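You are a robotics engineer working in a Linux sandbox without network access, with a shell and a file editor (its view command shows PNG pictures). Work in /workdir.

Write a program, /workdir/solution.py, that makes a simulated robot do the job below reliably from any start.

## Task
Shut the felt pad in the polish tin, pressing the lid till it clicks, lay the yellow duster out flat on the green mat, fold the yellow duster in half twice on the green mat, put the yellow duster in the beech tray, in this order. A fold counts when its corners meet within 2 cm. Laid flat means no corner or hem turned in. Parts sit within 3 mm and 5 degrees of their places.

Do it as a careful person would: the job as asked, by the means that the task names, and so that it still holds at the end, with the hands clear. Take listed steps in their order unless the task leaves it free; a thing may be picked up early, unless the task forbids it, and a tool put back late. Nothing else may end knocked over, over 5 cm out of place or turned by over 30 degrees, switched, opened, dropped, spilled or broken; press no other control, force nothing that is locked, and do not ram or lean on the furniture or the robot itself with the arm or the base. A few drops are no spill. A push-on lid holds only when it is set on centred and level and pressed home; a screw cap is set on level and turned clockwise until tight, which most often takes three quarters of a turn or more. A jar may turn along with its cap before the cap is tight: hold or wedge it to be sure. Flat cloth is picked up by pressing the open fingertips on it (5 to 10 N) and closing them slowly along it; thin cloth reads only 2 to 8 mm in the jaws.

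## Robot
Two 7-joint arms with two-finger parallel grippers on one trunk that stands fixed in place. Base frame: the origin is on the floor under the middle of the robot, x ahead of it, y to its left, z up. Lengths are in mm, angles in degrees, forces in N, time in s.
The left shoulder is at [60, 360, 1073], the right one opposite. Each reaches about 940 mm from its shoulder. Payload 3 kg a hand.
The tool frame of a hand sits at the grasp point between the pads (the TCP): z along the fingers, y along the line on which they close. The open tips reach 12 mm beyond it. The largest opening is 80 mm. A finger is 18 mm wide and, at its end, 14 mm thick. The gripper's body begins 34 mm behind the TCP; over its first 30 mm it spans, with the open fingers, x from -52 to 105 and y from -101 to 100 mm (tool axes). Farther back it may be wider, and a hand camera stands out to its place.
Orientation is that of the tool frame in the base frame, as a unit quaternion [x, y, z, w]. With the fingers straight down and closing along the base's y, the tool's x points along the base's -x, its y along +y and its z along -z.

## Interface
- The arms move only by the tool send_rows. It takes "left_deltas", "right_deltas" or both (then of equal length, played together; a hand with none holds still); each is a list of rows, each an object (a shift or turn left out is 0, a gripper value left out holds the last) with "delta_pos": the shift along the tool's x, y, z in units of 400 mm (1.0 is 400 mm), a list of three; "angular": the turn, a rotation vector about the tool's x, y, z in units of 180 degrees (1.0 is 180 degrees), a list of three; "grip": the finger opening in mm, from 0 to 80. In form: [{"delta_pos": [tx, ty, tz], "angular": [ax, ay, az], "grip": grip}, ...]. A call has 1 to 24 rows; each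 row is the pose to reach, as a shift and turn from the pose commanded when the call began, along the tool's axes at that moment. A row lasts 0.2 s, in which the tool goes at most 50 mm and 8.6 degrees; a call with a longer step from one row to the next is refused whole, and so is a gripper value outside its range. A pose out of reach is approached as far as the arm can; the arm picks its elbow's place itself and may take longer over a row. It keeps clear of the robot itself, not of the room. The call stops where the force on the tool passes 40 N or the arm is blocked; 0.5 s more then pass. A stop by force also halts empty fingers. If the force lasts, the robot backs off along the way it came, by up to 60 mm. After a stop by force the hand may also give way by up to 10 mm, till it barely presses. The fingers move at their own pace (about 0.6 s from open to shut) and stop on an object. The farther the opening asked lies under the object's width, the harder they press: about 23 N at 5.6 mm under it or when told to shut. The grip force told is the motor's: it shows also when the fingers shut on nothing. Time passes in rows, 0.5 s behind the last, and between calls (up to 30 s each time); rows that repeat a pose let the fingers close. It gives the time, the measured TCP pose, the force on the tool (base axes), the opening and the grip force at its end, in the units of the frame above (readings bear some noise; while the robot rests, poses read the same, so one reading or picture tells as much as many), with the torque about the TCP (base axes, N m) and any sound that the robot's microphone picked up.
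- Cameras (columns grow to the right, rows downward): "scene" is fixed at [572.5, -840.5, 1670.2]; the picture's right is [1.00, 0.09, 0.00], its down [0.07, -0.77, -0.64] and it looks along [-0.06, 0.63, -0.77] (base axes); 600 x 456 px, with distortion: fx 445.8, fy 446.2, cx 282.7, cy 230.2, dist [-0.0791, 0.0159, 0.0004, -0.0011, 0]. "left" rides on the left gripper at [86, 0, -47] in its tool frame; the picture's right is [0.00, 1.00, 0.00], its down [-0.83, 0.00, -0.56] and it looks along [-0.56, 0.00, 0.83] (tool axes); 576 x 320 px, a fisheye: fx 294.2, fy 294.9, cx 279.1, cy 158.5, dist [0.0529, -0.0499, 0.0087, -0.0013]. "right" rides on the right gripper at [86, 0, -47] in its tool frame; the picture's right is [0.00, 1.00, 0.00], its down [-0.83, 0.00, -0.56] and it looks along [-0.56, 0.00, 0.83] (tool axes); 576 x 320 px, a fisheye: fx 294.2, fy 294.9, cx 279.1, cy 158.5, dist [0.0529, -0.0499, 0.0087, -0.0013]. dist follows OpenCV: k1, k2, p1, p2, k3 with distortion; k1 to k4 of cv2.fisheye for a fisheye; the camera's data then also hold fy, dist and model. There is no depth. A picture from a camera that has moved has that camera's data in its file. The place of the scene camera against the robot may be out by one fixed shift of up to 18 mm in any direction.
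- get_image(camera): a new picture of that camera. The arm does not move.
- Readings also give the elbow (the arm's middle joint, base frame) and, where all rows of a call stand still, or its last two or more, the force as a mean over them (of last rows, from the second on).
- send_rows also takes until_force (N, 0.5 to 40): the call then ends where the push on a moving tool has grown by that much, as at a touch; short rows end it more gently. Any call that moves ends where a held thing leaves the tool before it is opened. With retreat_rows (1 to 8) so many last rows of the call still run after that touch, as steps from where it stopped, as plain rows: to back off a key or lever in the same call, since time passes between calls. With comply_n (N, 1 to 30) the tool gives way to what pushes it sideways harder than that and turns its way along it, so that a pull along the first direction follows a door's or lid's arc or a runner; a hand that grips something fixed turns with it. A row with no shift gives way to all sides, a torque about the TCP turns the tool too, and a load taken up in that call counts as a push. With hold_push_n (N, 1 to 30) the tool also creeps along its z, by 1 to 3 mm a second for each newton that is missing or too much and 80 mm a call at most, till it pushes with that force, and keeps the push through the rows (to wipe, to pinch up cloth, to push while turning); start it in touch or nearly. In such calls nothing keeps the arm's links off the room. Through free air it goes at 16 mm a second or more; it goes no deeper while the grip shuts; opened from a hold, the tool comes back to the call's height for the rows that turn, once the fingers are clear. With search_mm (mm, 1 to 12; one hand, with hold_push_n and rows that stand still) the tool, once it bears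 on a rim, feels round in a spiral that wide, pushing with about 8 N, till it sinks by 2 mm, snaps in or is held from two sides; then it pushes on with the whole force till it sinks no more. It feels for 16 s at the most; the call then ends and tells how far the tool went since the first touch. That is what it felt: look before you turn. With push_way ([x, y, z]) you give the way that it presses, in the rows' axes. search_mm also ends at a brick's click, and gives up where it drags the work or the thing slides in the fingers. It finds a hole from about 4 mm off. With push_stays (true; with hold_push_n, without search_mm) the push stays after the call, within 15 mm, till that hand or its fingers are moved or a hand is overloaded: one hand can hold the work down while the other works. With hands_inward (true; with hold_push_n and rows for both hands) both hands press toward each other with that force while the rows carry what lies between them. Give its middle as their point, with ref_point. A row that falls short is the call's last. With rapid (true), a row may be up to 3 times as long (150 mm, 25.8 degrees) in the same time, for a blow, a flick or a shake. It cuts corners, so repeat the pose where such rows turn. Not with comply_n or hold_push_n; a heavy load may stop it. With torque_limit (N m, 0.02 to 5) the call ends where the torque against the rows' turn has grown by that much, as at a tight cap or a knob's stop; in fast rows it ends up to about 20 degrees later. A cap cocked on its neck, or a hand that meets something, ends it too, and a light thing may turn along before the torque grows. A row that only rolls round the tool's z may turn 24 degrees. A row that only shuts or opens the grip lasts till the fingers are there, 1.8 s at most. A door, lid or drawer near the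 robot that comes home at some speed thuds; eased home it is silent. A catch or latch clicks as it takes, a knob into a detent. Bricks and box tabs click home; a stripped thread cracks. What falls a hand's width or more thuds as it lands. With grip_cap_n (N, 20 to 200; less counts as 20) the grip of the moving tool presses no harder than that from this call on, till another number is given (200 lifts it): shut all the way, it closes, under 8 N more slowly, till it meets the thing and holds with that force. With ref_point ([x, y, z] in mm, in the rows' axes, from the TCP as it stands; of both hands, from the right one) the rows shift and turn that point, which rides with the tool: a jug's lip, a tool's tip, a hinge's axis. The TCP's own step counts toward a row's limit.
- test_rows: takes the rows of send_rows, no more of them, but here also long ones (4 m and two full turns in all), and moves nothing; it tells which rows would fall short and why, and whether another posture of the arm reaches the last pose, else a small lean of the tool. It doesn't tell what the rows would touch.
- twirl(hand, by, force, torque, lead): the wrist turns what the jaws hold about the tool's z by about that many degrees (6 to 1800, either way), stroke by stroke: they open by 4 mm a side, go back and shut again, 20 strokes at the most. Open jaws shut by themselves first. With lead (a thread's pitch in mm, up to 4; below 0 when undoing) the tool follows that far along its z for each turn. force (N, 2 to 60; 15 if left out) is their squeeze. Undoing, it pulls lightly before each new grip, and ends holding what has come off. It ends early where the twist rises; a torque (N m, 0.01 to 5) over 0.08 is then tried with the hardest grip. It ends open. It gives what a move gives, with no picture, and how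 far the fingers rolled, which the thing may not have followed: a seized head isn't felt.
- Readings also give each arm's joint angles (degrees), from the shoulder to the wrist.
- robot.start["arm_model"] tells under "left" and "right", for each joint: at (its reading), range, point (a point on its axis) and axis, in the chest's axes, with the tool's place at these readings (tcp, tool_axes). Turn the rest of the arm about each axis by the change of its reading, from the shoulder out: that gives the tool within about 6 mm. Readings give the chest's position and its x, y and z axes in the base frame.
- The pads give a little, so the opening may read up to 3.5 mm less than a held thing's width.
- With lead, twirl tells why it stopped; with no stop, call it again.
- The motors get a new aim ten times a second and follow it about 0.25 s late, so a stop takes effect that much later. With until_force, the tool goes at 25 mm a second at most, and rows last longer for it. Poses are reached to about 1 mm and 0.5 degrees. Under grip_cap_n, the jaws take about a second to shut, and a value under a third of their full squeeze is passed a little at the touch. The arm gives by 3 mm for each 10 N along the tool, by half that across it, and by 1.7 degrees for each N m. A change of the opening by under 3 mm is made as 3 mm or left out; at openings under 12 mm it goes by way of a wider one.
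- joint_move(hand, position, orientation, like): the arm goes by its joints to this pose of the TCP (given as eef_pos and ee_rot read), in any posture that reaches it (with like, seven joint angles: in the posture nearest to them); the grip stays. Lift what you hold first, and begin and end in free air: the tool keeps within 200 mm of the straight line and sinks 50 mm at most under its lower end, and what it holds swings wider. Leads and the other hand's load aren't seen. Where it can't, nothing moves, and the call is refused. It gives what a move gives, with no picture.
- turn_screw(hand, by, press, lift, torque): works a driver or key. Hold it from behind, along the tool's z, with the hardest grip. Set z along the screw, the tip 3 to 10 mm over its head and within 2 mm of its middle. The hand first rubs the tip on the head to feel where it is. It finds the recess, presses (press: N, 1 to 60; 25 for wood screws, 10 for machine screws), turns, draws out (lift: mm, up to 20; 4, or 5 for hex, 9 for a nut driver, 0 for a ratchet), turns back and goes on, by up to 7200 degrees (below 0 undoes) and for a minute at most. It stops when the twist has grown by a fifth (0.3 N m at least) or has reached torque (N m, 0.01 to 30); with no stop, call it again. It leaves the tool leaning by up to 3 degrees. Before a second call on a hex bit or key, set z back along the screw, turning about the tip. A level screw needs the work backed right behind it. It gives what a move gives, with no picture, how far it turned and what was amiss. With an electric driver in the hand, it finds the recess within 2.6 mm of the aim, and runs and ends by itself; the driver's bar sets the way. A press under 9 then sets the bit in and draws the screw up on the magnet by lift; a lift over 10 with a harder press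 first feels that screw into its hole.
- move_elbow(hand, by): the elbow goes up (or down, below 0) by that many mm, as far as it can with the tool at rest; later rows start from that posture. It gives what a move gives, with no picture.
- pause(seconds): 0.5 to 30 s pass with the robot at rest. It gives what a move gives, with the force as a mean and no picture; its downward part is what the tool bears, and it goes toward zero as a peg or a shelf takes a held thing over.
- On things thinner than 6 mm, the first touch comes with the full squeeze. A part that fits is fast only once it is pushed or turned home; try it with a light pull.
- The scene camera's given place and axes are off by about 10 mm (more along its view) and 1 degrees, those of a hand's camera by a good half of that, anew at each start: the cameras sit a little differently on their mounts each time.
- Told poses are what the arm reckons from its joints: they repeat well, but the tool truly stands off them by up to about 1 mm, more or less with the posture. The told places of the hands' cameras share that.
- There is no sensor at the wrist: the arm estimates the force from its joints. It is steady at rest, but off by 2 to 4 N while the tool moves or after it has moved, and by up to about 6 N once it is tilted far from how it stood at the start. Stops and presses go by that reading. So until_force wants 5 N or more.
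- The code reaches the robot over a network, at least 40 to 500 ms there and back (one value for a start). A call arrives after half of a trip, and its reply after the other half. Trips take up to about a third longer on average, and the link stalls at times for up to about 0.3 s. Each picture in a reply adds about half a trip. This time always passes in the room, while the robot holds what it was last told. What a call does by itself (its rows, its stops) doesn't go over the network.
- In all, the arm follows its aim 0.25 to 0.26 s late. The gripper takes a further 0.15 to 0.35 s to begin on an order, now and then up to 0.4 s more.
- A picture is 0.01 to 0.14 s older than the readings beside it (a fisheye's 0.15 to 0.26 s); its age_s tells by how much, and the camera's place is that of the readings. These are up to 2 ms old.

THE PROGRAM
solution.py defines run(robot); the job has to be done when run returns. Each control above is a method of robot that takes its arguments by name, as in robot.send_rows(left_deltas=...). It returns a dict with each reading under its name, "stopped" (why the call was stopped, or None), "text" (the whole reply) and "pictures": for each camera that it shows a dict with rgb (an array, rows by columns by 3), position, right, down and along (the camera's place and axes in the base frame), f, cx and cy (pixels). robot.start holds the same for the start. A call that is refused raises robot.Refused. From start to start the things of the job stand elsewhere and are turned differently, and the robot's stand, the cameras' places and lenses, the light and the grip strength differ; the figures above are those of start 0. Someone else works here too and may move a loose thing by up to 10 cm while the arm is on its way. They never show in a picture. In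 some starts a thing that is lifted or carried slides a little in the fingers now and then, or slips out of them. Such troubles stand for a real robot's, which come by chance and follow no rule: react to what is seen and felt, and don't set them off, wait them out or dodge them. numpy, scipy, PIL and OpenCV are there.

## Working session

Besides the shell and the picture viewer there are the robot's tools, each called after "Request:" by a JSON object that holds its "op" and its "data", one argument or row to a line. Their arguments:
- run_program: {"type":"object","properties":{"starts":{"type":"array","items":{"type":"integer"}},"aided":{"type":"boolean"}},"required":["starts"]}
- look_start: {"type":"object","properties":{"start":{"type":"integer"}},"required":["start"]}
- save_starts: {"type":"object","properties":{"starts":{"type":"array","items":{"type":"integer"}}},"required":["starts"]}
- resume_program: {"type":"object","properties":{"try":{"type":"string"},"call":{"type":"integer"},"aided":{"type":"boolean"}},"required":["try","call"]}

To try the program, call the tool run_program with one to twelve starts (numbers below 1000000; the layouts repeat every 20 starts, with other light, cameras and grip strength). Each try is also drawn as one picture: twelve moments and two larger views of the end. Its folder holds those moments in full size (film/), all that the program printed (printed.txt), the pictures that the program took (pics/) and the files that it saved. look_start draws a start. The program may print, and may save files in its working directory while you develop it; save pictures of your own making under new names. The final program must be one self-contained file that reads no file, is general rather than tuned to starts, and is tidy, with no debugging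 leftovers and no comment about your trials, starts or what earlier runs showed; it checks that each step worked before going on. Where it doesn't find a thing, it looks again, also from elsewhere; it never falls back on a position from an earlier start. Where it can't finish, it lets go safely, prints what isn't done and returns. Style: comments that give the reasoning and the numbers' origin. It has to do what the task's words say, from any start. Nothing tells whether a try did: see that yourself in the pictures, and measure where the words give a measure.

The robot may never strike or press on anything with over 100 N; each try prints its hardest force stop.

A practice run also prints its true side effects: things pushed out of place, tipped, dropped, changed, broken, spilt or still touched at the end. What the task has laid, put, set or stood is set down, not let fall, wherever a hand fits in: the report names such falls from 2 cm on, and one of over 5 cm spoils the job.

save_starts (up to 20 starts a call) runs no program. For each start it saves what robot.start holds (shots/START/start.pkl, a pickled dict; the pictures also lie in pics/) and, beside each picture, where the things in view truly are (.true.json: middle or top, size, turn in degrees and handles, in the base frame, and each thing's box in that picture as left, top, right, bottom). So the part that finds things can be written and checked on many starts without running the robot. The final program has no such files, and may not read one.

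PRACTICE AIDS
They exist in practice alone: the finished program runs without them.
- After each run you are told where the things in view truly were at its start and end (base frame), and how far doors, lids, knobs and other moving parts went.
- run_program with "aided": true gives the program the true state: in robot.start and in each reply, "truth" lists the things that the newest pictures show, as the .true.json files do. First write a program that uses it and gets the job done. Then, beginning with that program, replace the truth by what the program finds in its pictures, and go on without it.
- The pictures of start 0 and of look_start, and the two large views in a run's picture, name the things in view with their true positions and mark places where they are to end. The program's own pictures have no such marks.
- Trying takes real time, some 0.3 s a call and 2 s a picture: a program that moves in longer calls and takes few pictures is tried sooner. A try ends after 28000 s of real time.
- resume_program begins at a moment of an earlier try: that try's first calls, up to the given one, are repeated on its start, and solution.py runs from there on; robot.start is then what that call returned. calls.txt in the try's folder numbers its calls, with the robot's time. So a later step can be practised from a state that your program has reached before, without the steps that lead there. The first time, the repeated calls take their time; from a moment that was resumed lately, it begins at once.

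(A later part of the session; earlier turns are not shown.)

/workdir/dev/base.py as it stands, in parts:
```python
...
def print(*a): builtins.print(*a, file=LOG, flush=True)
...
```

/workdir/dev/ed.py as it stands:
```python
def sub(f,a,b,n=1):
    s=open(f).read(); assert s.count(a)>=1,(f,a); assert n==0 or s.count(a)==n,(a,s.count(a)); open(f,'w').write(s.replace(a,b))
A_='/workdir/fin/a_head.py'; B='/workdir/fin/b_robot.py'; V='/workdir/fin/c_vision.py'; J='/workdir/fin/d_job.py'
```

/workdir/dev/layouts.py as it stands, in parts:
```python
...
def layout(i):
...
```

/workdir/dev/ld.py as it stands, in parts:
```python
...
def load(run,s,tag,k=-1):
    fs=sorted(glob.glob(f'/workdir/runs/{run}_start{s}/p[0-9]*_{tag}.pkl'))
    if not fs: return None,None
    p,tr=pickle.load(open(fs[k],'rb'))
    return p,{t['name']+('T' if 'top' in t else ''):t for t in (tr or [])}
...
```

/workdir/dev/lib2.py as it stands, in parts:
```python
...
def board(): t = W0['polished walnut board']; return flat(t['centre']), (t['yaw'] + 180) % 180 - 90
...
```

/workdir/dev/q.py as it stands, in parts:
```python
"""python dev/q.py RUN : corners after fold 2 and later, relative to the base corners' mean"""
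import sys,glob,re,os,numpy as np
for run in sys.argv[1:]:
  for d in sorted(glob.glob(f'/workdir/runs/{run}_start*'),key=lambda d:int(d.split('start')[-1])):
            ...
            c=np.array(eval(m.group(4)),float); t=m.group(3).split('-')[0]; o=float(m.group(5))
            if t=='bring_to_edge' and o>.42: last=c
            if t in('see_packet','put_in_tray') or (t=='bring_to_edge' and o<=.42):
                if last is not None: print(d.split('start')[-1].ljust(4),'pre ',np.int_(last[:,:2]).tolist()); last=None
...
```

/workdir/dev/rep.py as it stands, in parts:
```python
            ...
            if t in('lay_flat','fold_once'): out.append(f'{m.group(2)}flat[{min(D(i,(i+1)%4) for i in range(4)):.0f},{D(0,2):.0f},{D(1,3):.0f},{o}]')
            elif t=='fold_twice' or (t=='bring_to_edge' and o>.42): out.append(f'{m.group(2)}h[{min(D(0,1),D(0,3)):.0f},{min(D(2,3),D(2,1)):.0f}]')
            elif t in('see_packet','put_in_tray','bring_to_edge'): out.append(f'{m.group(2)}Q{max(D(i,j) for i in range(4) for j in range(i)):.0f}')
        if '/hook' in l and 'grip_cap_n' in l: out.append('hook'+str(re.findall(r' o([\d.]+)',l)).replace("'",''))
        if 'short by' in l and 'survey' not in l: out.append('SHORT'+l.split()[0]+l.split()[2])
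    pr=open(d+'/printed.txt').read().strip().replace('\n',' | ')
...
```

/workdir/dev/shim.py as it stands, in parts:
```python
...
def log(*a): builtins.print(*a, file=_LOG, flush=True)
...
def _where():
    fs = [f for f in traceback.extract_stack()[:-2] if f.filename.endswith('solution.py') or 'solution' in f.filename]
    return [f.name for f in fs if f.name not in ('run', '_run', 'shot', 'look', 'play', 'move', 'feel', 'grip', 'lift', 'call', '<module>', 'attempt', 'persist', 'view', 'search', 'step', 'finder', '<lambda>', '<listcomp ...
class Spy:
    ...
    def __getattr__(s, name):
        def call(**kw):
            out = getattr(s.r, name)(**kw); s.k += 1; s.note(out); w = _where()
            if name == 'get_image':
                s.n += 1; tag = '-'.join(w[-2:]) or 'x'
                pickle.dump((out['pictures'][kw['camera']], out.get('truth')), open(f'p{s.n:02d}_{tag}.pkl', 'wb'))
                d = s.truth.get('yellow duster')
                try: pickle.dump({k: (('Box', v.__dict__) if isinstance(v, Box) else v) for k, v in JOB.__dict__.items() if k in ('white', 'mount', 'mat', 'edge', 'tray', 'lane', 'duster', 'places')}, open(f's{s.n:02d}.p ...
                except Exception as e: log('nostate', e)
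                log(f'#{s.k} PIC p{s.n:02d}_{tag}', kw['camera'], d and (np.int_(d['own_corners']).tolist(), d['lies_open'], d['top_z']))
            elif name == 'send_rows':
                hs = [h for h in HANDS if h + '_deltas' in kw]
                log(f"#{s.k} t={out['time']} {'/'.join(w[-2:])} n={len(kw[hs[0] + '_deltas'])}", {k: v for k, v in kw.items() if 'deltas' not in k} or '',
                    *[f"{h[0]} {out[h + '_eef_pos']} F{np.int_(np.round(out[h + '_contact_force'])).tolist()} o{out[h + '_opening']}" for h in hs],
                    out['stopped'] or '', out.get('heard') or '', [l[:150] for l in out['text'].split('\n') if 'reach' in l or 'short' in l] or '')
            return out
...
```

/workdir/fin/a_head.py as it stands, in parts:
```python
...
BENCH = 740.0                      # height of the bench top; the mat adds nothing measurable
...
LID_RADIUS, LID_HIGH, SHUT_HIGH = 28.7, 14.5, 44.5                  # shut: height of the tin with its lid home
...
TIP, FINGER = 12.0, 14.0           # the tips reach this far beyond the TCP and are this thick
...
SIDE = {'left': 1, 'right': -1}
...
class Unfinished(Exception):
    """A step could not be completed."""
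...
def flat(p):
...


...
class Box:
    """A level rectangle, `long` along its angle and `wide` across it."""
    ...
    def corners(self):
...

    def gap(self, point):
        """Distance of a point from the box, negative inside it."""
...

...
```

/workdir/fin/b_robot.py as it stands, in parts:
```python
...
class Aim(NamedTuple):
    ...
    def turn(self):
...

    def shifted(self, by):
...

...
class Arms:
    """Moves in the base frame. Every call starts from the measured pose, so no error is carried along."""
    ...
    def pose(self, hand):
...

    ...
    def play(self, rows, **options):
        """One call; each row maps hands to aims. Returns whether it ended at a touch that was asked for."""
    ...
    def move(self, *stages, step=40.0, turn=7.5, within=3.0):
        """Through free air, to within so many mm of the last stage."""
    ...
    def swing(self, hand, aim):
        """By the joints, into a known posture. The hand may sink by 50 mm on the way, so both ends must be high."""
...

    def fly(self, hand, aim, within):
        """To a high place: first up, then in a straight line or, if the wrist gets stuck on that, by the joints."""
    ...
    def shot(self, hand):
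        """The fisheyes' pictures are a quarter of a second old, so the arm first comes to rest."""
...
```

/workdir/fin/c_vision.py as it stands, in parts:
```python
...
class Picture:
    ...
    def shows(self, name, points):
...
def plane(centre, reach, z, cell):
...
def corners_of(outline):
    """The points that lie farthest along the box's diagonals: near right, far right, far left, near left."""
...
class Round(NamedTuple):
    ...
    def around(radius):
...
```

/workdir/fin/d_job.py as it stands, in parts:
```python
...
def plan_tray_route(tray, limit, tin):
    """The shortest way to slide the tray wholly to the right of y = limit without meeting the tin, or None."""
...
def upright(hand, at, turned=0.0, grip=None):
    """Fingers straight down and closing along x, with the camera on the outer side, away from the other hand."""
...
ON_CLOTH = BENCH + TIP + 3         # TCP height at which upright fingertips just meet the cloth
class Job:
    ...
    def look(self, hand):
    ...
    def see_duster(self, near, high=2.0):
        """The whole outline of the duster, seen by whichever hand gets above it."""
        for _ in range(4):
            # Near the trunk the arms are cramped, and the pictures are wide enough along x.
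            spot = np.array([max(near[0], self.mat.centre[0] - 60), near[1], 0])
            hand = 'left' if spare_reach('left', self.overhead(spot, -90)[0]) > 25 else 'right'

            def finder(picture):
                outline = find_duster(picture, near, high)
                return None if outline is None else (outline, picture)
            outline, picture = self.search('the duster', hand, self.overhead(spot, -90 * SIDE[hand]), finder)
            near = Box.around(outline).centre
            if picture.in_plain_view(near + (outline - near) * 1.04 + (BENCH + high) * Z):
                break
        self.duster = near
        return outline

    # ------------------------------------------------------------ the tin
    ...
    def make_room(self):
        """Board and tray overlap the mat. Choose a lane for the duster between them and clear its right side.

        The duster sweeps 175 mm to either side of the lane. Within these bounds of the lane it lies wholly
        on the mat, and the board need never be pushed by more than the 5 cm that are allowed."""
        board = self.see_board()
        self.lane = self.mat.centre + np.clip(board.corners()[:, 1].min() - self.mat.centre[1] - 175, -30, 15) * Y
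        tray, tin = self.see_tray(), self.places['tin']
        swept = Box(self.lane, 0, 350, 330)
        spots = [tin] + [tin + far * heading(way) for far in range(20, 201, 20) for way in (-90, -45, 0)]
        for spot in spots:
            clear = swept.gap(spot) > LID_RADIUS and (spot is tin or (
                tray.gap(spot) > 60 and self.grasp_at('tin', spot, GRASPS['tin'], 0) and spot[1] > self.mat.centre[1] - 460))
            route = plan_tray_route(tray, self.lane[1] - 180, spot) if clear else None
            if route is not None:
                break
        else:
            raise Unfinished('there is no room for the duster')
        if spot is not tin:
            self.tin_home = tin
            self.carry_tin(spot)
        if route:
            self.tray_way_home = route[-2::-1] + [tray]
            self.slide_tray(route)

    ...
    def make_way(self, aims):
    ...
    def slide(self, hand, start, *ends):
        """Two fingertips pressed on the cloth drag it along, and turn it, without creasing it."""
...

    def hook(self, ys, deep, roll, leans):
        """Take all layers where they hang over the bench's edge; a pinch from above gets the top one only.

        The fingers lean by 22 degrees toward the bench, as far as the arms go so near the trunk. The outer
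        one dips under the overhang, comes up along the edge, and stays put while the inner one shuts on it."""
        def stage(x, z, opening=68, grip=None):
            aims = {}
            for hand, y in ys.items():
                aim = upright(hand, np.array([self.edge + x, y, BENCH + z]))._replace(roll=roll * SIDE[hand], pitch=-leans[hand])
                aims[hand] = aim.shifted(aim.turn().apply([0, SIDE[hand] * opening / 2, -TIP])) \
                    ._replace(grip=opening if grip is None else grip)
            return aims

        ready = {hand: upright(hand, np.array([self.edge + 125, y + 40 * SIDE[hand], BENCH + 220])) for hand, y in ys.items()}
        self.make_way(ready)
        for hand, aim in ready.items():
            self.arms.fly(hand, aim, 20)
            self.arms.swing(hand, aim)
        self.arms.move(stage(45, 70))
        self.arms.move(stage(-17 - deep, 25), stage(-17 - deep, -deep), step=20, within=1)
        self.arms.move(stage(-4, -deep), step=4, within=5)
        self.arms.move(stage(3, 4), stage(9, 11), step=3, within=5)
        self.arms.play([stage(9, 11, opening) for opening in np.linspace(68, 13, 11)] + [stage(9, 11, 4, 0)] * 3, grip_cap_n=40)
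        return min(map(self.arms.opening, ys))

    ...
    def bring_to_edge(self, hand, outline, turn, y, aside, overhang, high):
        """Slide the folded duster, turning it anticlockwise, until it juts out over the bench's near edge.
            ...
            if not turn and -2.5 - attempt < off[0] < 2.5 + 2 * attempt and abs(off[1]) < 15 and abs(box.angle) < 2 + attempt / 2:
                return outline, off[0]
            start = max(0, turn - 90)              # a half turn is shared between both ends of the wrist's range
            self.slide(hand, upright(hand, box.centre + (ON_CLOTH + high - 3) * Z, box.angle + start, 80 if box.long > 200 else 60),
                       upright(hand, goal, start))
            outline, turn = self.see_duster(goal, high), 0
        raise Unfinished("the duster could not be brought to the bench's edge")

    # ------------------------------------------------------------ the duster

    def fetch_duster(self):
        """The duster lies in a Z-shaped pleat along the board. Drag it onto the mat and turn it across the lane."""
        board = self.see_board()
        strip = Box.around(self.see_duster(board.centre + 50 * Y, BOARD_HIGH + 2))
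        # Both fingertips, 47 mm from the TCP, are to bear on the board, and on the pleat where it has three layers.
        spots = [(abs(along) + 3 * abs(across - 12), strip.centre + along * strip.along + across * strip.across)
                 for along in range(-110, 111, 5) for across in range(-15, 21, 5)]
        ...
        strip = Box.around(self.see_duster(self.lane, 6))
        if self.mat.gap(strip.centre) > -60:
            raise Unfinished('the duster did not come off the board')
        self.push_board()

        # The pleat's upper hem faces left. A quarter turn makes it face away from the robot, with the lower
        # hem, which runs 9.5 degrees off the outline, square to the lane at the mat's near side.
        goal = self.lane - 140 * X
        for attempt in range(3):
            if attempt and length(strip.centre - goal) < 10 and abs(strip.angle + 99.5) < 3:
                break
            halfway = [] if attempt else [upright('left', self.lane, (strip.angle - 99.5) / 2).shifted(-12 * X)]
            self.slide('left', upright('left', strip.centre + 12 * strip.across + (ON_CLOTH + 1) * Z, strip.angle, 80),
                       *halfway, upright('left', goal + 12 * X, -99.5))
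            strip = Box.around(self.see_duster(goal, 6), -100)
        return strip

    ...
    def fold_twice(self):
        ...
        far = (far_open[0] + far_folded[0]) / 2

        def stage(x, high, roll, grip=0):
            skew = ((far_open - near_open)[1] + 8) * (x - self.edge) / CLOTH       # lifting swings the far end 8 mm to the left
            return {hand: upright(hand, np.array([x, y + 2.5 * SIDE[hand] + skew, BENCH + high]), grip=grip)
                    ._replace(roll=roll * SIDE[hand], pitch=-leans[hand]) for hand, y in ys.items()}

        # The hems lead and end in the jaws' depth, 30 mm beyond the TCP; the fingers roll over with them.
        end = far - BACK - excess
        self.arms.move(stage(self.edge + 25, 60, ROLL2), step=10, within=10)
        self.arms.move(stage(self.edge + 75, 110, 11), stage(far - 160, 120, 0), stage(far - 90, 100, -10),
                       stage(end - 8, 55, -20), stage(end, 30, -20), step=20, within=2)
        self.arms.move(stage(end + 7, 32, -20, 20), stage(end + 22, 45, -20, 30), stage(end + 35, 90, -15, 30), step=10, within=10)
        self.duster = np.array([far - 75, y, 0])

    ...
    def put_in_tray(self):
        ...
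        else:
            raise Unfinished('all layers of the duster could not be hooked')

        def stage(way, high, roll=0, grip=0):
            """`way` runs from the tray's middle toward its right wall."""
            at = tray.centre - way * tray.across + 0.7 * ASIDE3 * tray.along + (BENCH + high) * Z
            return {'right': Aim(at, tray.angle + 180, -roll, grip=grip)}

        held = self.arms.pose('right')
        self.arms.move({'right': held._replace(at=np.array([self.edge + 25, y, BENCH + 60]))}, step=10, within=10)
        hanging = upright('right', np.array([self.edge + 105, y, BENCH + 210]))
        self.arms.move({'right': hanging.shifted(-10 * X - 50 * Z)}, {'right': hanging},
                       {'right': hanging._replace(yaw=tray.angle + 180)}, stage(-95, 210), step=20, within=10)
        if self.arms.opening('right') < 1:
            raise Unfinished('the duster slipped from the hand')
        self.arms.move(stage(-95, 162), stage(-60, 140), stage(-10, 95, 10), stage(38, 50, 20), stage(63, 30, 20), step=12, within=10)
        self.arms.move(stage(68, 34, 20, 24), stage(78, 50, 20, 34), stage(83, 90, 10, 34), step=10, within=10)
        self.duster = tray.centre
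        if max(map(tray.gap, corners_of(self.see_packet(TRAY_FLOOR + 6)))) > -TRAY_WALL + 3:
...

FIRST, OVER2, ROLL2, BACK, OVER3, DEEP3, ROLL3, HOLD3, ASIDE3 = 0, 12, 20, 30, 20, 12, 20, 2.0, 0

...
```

```bash
cd /workdir && python - <<'E'
exec(open('/workdir/dev/ed.py').read())
s=open(J).read()
a=s.index("    def hook("); b=s.index("    # ------------------------------------------------------------ the duster")
s=s[:a]+'''    def hook(self, ys, leans):
        """Lift all layers by their hems, which jut out over the bench's edge; a pinch from above gets the top one only.

        The fingers lean by 20 degrees toward the bench, as far as the arms go so near the trunk. The outer
        one dips under the overhang, comes up along the edge, and stays put while the inner one shuts on it.
        Returns whether all layers came along; if not, the hems are laid back."""
        def stage(x, z, opening=68, grip=None, roll=20):
            """The outer fingertip x inside the edge and z above the bench."""
            aims = {}
            for hand, y in ys.items():
                aim = upright(hand, np.array([self.edge + x, y, BENCH + z]))._replace(roll=roll * SIDE[hand], pitch=-leans[hand])
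                aims[hand] = aim.shifted(aim.turn().apply([0, SIDE[hand] * opening / 2, -TIP])) \\
                    ._replace(grip=opening if grip is None else grip)
            return aims

        ready = {hand: upright(hand, np.array([self.edge + 125, y + 40 * SIDE[hand], BENCH + 220])) for hand, y in ys.items()}
        self.make_way(ready)
        for hand, aim in ready.items():
            self.arms.fly(hand, aim, 20)
            self.arms.swing(hand, aim)
        self.arms.move(stage(45, 70))
        self.arms.move(stage(-29, 25), stage(-29, -12), step=20, within=1)
        self.arms.move(stage(KNEE, -12), stage(-3.5, -12 + (-4 - KNEE) * 0.9), step=4, within=5)
        self.arms.move(stage(3, 4), stage(9, 11), step=3, within=5)
        self.arms.play([stage(9, 11, opening) for opening in np.linspace(68, 13, 11)] + [stage(9, 11, 4, 0)] * 3, grip_cap_n=40)
        lifting = [stage(9, 11, 4, 0), stage(28, 48, 4, 0), stage(92, 100, 4, 0, 10)]
        if min(map(self.arms.opening, ys)) > 1:
            self.arms.move(*lifting, step=12, within=10)
            # A layer that was missed still lies at the edge, in plain view from the lifted hands.
            if not any(self.look(hand).shows('yellow', plane([self.edge + 12, y], 12, BENCH + 3, 2.0)).mean() > 0.15 for hand, y in ys.items()):
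                return True
            self.arms.move(*lifting[::-1], step=12, within=5)
        self.arms.play([stage(9, 11, opening) for opening in np.linspace(13, 68, 11)])
        self.arms.move(stage(-20, 11), step=6, within=10)
        self.arms.move(stage(-20, 50), stage(45, 90), stage(110, 130, roll=0), within=10)
        return False

    def turn_duster(self, hand, outline, turn, goal, high):
        """Turn the folded duster anticlockwise where it has most room, then slide it to the goal."""
        box = Box.around(outline, -turn)
        pivot = np.array([box.centre[0], self.lane[1] - 8, 0])
        ahead = turn - 90                      # a half turn is shared between both ends of the wrist's range
        start = upright(hand, box.centre + (ON_CLOTH + high - 3) * Z, box.angle + ahead, 80 if box.long > 200 else 60)
        self.slide(hand, start, start._replace(at=pivot), upright(hand, pivot, ahead), upright(hand, goal, ahead))
        return self.see_duster(goal, high)

    def take_hems(self, hand, outline, y, asides, leans, overhang, high):
        """Draw the folded duster over the bench's near edge and hook it, so far `aside` of its middle with each hand.

        Returns its outline, the hands' y, and how far it jutted out."""
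        def ends(outline):
            box = Box.around(outline)
            rim = outline - box.centre
            line = (rim @ box.along)[abs(rim @ box.across - max(asides.values())) < 8]
            return box, line.min(), line.max()

        _, near, far = ends(outline)
        span, slides = far - near, 0
        for _ in range(10):
            # A hem that droops looks shorter from above than it is; the far end then tells the truth.
            box, near, far = ends(outline)
            jut = self.edge - box.centre[0] - min(near, far - span)
            # Slack in the cloth swallows small slides, so each further one has more leeway.
            if abs(jut - overhang) < 2 + slides and abs(box.centre[1] - y) < 15 and abs(box.angle) < 2 + slides / 2:
                ys = {name: box.centre[1] + aside for name, aside in asides.items()}
                if self.hook(ys, leans):
                    return outline, ys, jut
                overhang, slides = min(overhang + 3, 22), 0
            else:
                # Pulled by its leading part, the cloth stays taut and its layers together.
                lead = np.sign(jut - overhang) * max(0, box.long / 2 - 95)
                start = upright(hand, box.centre + lead * box.along + (ON_CLOTH + high - 3) * Z, box.angle, 80 if box.long > 200 else 60)
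                self.duster, slides = np.array([box.centre[0] + jut - overhang, y, 0]), slides + 1
                self.slide(hand, start, upright(hand, self.duster + lead * X))
            outline = self.see_duster(self.duster, high)
        raise Unfinished('all layers of the duster could not be hooked')

'''+s[b:]
a=s.index("        for attempt in range(3):\n            outline, excess"); b=s.index("        def stage(x, high, roll, grip=0):")
s=s[:a]+'''        outline = self.turn_duster('left', outline, 90, np.array([box.centre[0], y, 0]), 4)
        outline, ys, jut = self.take_hems('left', outline, y, {'left': 58, 'right': -47}, leans, OVER2, 4)
        _, far_folded, far_open, near_open = corners_of(outline)
        far = (far_open[0] + far_folded[0]) / 2

'''+s[b:]
a=s.index("        end = far - BACK - excess"); b=s.index("                       stage(end - 8, 55, -20)")
s=s[:a]+'''        end = far - BACK - jut
        self.arms.move(stage(far - 160, 120, 0), stage(far - 90, 100, -10),
'''+s[b:]
a=s.index("        for attempt in range(3):\n            outline, _ = self.bring_to_edge('right'"); b=s.index("        def stage(way, high, roll=0, grip=0):")
s=s[:a]+'''        y = self.lane[1] - 40
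        outline = self.turn_duster('right', outline, 180, np.array([self.edge + 130, y, 0]), 6)
        y = self.take_hems('right', outline, y, {'right': -ASIDE3}, {'right': 0}, OVER3, 6)[1]['right']

'''+s[b:]
open(J,'w').write(s)
sub(J,"""        held = self.arms.pose('right')
        self.arms.move({'right': held._replace(at=np.array([self.edge + 25, y, BENCH + 60]))}, step=10, within=10)
""","")
sub(J,"self.lane[1] - 180, spot)","self.lane[1] - 190, spot)")
sub(J,"FIRST, OVER2, ROLL2, BACK, OVER3, DEEP3, ROLL3, HOLD3, ASIDE3 = 0, 12, 20, 30, 20, 12, 20, 2.0, 0","FIRST, OVER2, BACK, OVER3, ASIDE3, KNEE = 0, 14, 17, 18, 25, -4")
sh='/workdir/dev/shim.py'
sub(sh,"""o{out[h + '_opening']}" for h in hs],""","""o{out[h + '_opening']}" + (f" q{np.int_(out[h + '_joint angles']).tolist()}" if {'hook', 'fold_twice'} & set(w[-2:]) else '') for h in hs],""")
sub(sh,"""            return out
        return call""","""            elif name == 'joint_move': log(f"#{s.k} joint_move", kw['hand'], np.int_(out[kw['hand'] + '_joint angles']).tolist())
            return out
        return call""")
E
sed -n '/def fold_twice/,/def let_go/p' fin/d_job.py
cat > dev/t9.py <<'E'
exec(open('/workdir/fin/a_head.py').read()); exec(open('/workdir/fin/b_robot.py').read()); exec(open('/workdir/fin/c_vision.py').read()); exec(open('/workdir/fin/d_job.py').read())
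exec(open('/workdir/dev/layouts.py').read())
for i in range(20):
    T=layout(i); g=lambda n:T.get(n)
    if not all(g(n) for n in ('green mat','beech tray','polish tin','polished walnut board')): print(i,'missing',list(T)); continue
    mat=flat(g('green mat').get('top',g('green mat').get('centre'))); yaw=lambda t:t.get('turn',t.get('yaw',t.get('turn_deg')))
    tray=Box(g('beech tray')['centre'],yaw(g('beech tray'))+90,236,236); board=Box(g('polished walnut board')['centre'],yaw(g('polished walnut board'))+90,360,170); tin=flat(g('polish tin')['centre'])
    lane=mat+np.clip(board.corners()[:,1].min()-mat[1]-175,-30,15)*Y
    r=plan_tray_route(tray,lane[1]-190,tin)
    print(i,'lane',(lane-mat)[1].round(),'tin gap',round(Box(lane,0,350,330).gap(tin)-LID_RADIUS),None if r is None else [((b.centre-tray.centre)[:2].round().tolist(),round(b.angle)) for b in r])
E
python - <<'E'
import json; print(json.load(open('/workdir/shots/0/pics/000_scene.true.json'))['things'][0])
E
```

```text
    def fold_twice(self):
        """Turn the half-folded duster end on to the robot, hook both layers of its near end and carry them over."""
        outline = self.see_duster(self.lane, 4)
        box = Box.around(outline)
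        if abs(box.long - CLOTH / 2) > 22 or abs(box.wide - CLOTH) > 25:
            raise Unfinished('the first fold is not even')
        # Both arms reach the bench's edge best near the robot's middle.
        y = min(np.clip(0, self.lane[1] - 20, self.lane[1] + 75), self.mat.centre[1] + 115)
        leans = {'left': 12, 'right': 8.4}           # the wrists stand apart, so that the hands fit side by side
        outline = self.turn_duster('left', outline, 90, np.array([box.centre[0], y, 0]), 4)
        outline, ys, jut = self.take_hems('left', outline, y, {'left': 58, 'right': -47}, leans, OVER2, 4)
        _, far_folded, far_open, near_open = corners_of(outline)
        far = (far_open[0] + far_folded[0]) / 2

        def stage(x, high, roll, grip=0):
            skew = ((far_open - near_open)[1] + 8) * (x - self.edge) / CLOTH       # lifting swings the far end 8 mm to the left
            return {hand: upright(hand, np.array([x, y + 2.5 * SIDE[hand] + skew, BENCH + high]), grip=grip)
                    ._replace(roll=roll * SIDE[hand], pitch=-leans[hand]) for hand, y in ys.items()}

        # The hems lead and end in the jaws' depth, 30 mm beyond the TCP; the fingers roll over with them.
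        end = far - BACK - jut
        self.arms.move(stage(far - 160, 120, 0), stage(far - 90, 100, -10),
                       stage(end - 8, 55, -20), stage(end, 30, -20), step=20, within=2)
        self.arms.move(stage(end + 7, 32, -20, 20), stage(end + 22, 45, -20, 30), stage(end + 35, 90, -15, 30), step=10, within=10)
        self.duster = np.array([far - 75, y, 0])

    def see_packet(self, high):
        outline = self.see_duster(self.duster, high)
        box = Box.around(outline)
        if max(abs(box.long - CLOTH / 2), abs(box.wide - CLOTH / 2)) > 28:
            raise Unfinished('the duster does not lie in even quarters')
        return outline

    def put_in_tray(self):
        """Hook the packet by its four hems, so that the corners cannot part, and lay it into the tray in a drag."""
        outline = self.see_packet(6)
        tray = self.see_tray()
        y = self.lane[1] - 40
        outline = self.turn_duster('right', outline, 180, np.array([self.edge + 130, y, 0]), 6)
        y = self.take_hems('right', outline, y, {'right': -ASIDE3}, {'right': 0}, OVER3, 6)[1]['right']

        def stage(way, high, roll=0, grip=0):
            """`way` runs from the tray's middle toward its right wall."""
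            at = tray.centre - way * tray.across + 0.7 * ASIDE3 * tray.along + (BENCH + high) * Z
            return {'right': Aim(at, tray.angle + 180, -roll, grip=grip)}

        hanging = upright('right', np.array([self.edge + 105, y, BENCH + 210]))
        self.arms.move({'right': hanging.shifted(-10 * X - 50 * Z)}, {'right': hanging},
                       {'right': hanging._replace(yaw=tray.angle + 180)}, stage(-95, 210), step=20, within=10)
        if self.arms.opening('right') < 1:
            raise Unfinished('the duster slipped from the hand')
        self.arms.move(stage(-95, 162), stage(-60, 140), stage(-10, 95, 10), stage(38, 50, 20), stage(63, 30, 20), step=12, within=10)
        self.arms.move(stage(68, 34, 20, 24), stage(78, 50, 20, 34), stage(83, 90, 10, 34), step=10, within=10)
        self.duster = tray.centre
        if max(map(tray.gap, corners_of(self.see_packet(TRAY_FLOOR + 6)))) > -TRAY_WALL + 3:
            raise Unfinished('the duster does not lie within the tray')

    # ------------------------------------------------------------ ending

    def let_go(self):
{'name': 'polish tin', 'centre': [829.0, -361.0, 760.0], 'size': [56.0, 56.0, 41.0], 'yaw': -110.0, 'tilt': 0, 'foot_top_z': [740.0, 781.0], 'box': [400, 310, 429, 340]}
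```

```bash
cd /workdir && python dev/t9.py; sed -i 's/= 0, 14, 17, 18, 25, -4/= 0, 14, 18, 18, 25, -4/' fin/d_job.py
cat > dev/var.py <<'E'

_survey0 = Job.survey
def _survey(self):
    global KNEE
    t = [t for t in SPY.start['truth'] if t['name'] == 'polish tin'][0]['centre']
    KNEE = -4 if int(t[0]) in (829, 648, 825, 580, 742, 766) and int(t[1]) != -216 else -14; log('VARIANT', KNEE)
    _survey0(self)
Job.survey = _survey
_move0, _play0 = Arms.move, Arms.play
def _move(self, *a, **k):
    _move0(self, *a, **k)
    if sys._getframe(1).f_code.co_name == 'hook' and k.get('step') in (20, 4, 3): self.shot(list(a[0])[0])
def _play(self, *a, **k):
    r = _play0(self, *a, **k)
    if sys._getframe(1).f_code.co_name == 'hook' and 'grip_cap_n' in k: self.shot(list(a[0][0])[0])
    return r
Arms.move, Arms.play = _move, _play
E
sed -i "s/'<dictcomp>')/'<dictcomp>', '<genexpr>', '_move', '_play', '_survey')/" dev/shim.py
python - <<'E'
exec(open('/workdir/dev/ed.py').read())
sub('/workdir/dev/rep.py',"t=='fold_twice' or (t=='bring_to_edge' and o>.42)","t in('fold_twice','bring_to_edge','turn_duster','take_hems') and o>.42")
sub('/workdir/dev/rep.py',"('see_packet','put_in_tray','bring_to_edge')","('see_packet','put_in_tray','bring_to_edge','turn_duster','take_hems')")
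sub('/workdir/dev/q.py',"if t=='bring_to_edge' and o>.42","if t=='take_hems' and o>.42")
sub('/workdir/dev/q.py',"(t=='bring_to_edge' and o<=.42)","(t=='take_hems' and o<=.42)")
sub('/workdir/dev/rep.py',"if 'short by' in l and 'survey' not in l: out","if 'short by' in l and 'survey' not in l and sum('SHORT' in o for o in out)<4: out")
E
sh dev/mk.sh fin/a_head.py fin/b_robot.py fin/c_vision.py fin/d_job.py dev/shim.py dev/var.py; python -m pyflakes solution.py 2>&1 | head
```

```text
0 lane -28.0 tin gap 137 []
1 lane -30.0 tin gap 25 [([0.0, -15.0], 0)]
2 lane -30.0 tin gap 13 [([0.0, -50.0], 0)]
3 lane -30.0 tin gap 55 [([0.0, -17.0], 0)]
4 missing ['polish tin', 'felt pad', 'red tin lid', 'yellow duster', 'green mat', 'traytop', 'polished walnut board', 'raised ash panel613.0']
5 lane -30.0 tin gap 45 [([0.0, -20.0], 0)]
6 lane -27.0 tin gap 63 [([0.0, -108.0], 0)]
7 missing ['polish tin', 'felt pad', 'red tin lid', 'yellow duster', 'green mat', 'traytop', 'polished walnut board', 'raised ash panel563.0', 'raised ash panel633.0', 'oak end rail']
8 lane 9.0 tin gap 120 [([0.0, -25.0], 0)]
9 lane -26.0 tin gap 33 [([0.0, -74.0], 0)]
10 lane -25.0 tin gap 154 [([0.0, -27.0], 0)]
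11 lane 4.0 tin gap 37 []
12 missing ['polish tin', 'felt pad', 'red tin lid', 'yellow duster', 'green mat', 'traytop', 'polished walnut board']
13 lane 15.0 tin gap 222 [([160.0, 0.0], 0), ([160.0, -75.0], 0)]
14 lane -30.0 tin gap 31 []
15 lane -30.0 tin gap 119 [([0.0, -125.0], 0)]
16 lane 15.0 tin gap 37 [([0.0, -47.0], 0)]
17 lane -30.0 tin gap 21 [([0.0, -97.0], 0)]
18 missing ['polish tin', 'felt pad', 'red tin lid', 'yellow duster', 'green mat', 'traytop', 'polished walnut board', 'raised ash panel613.0', 'raised ash panel683.0', 'oak end rail', 'oak double grooved rail']
19 lane -30.0 tin gap 20 [([0.0, -101.0], 0)]
python3.13: No module named pyflakes
```

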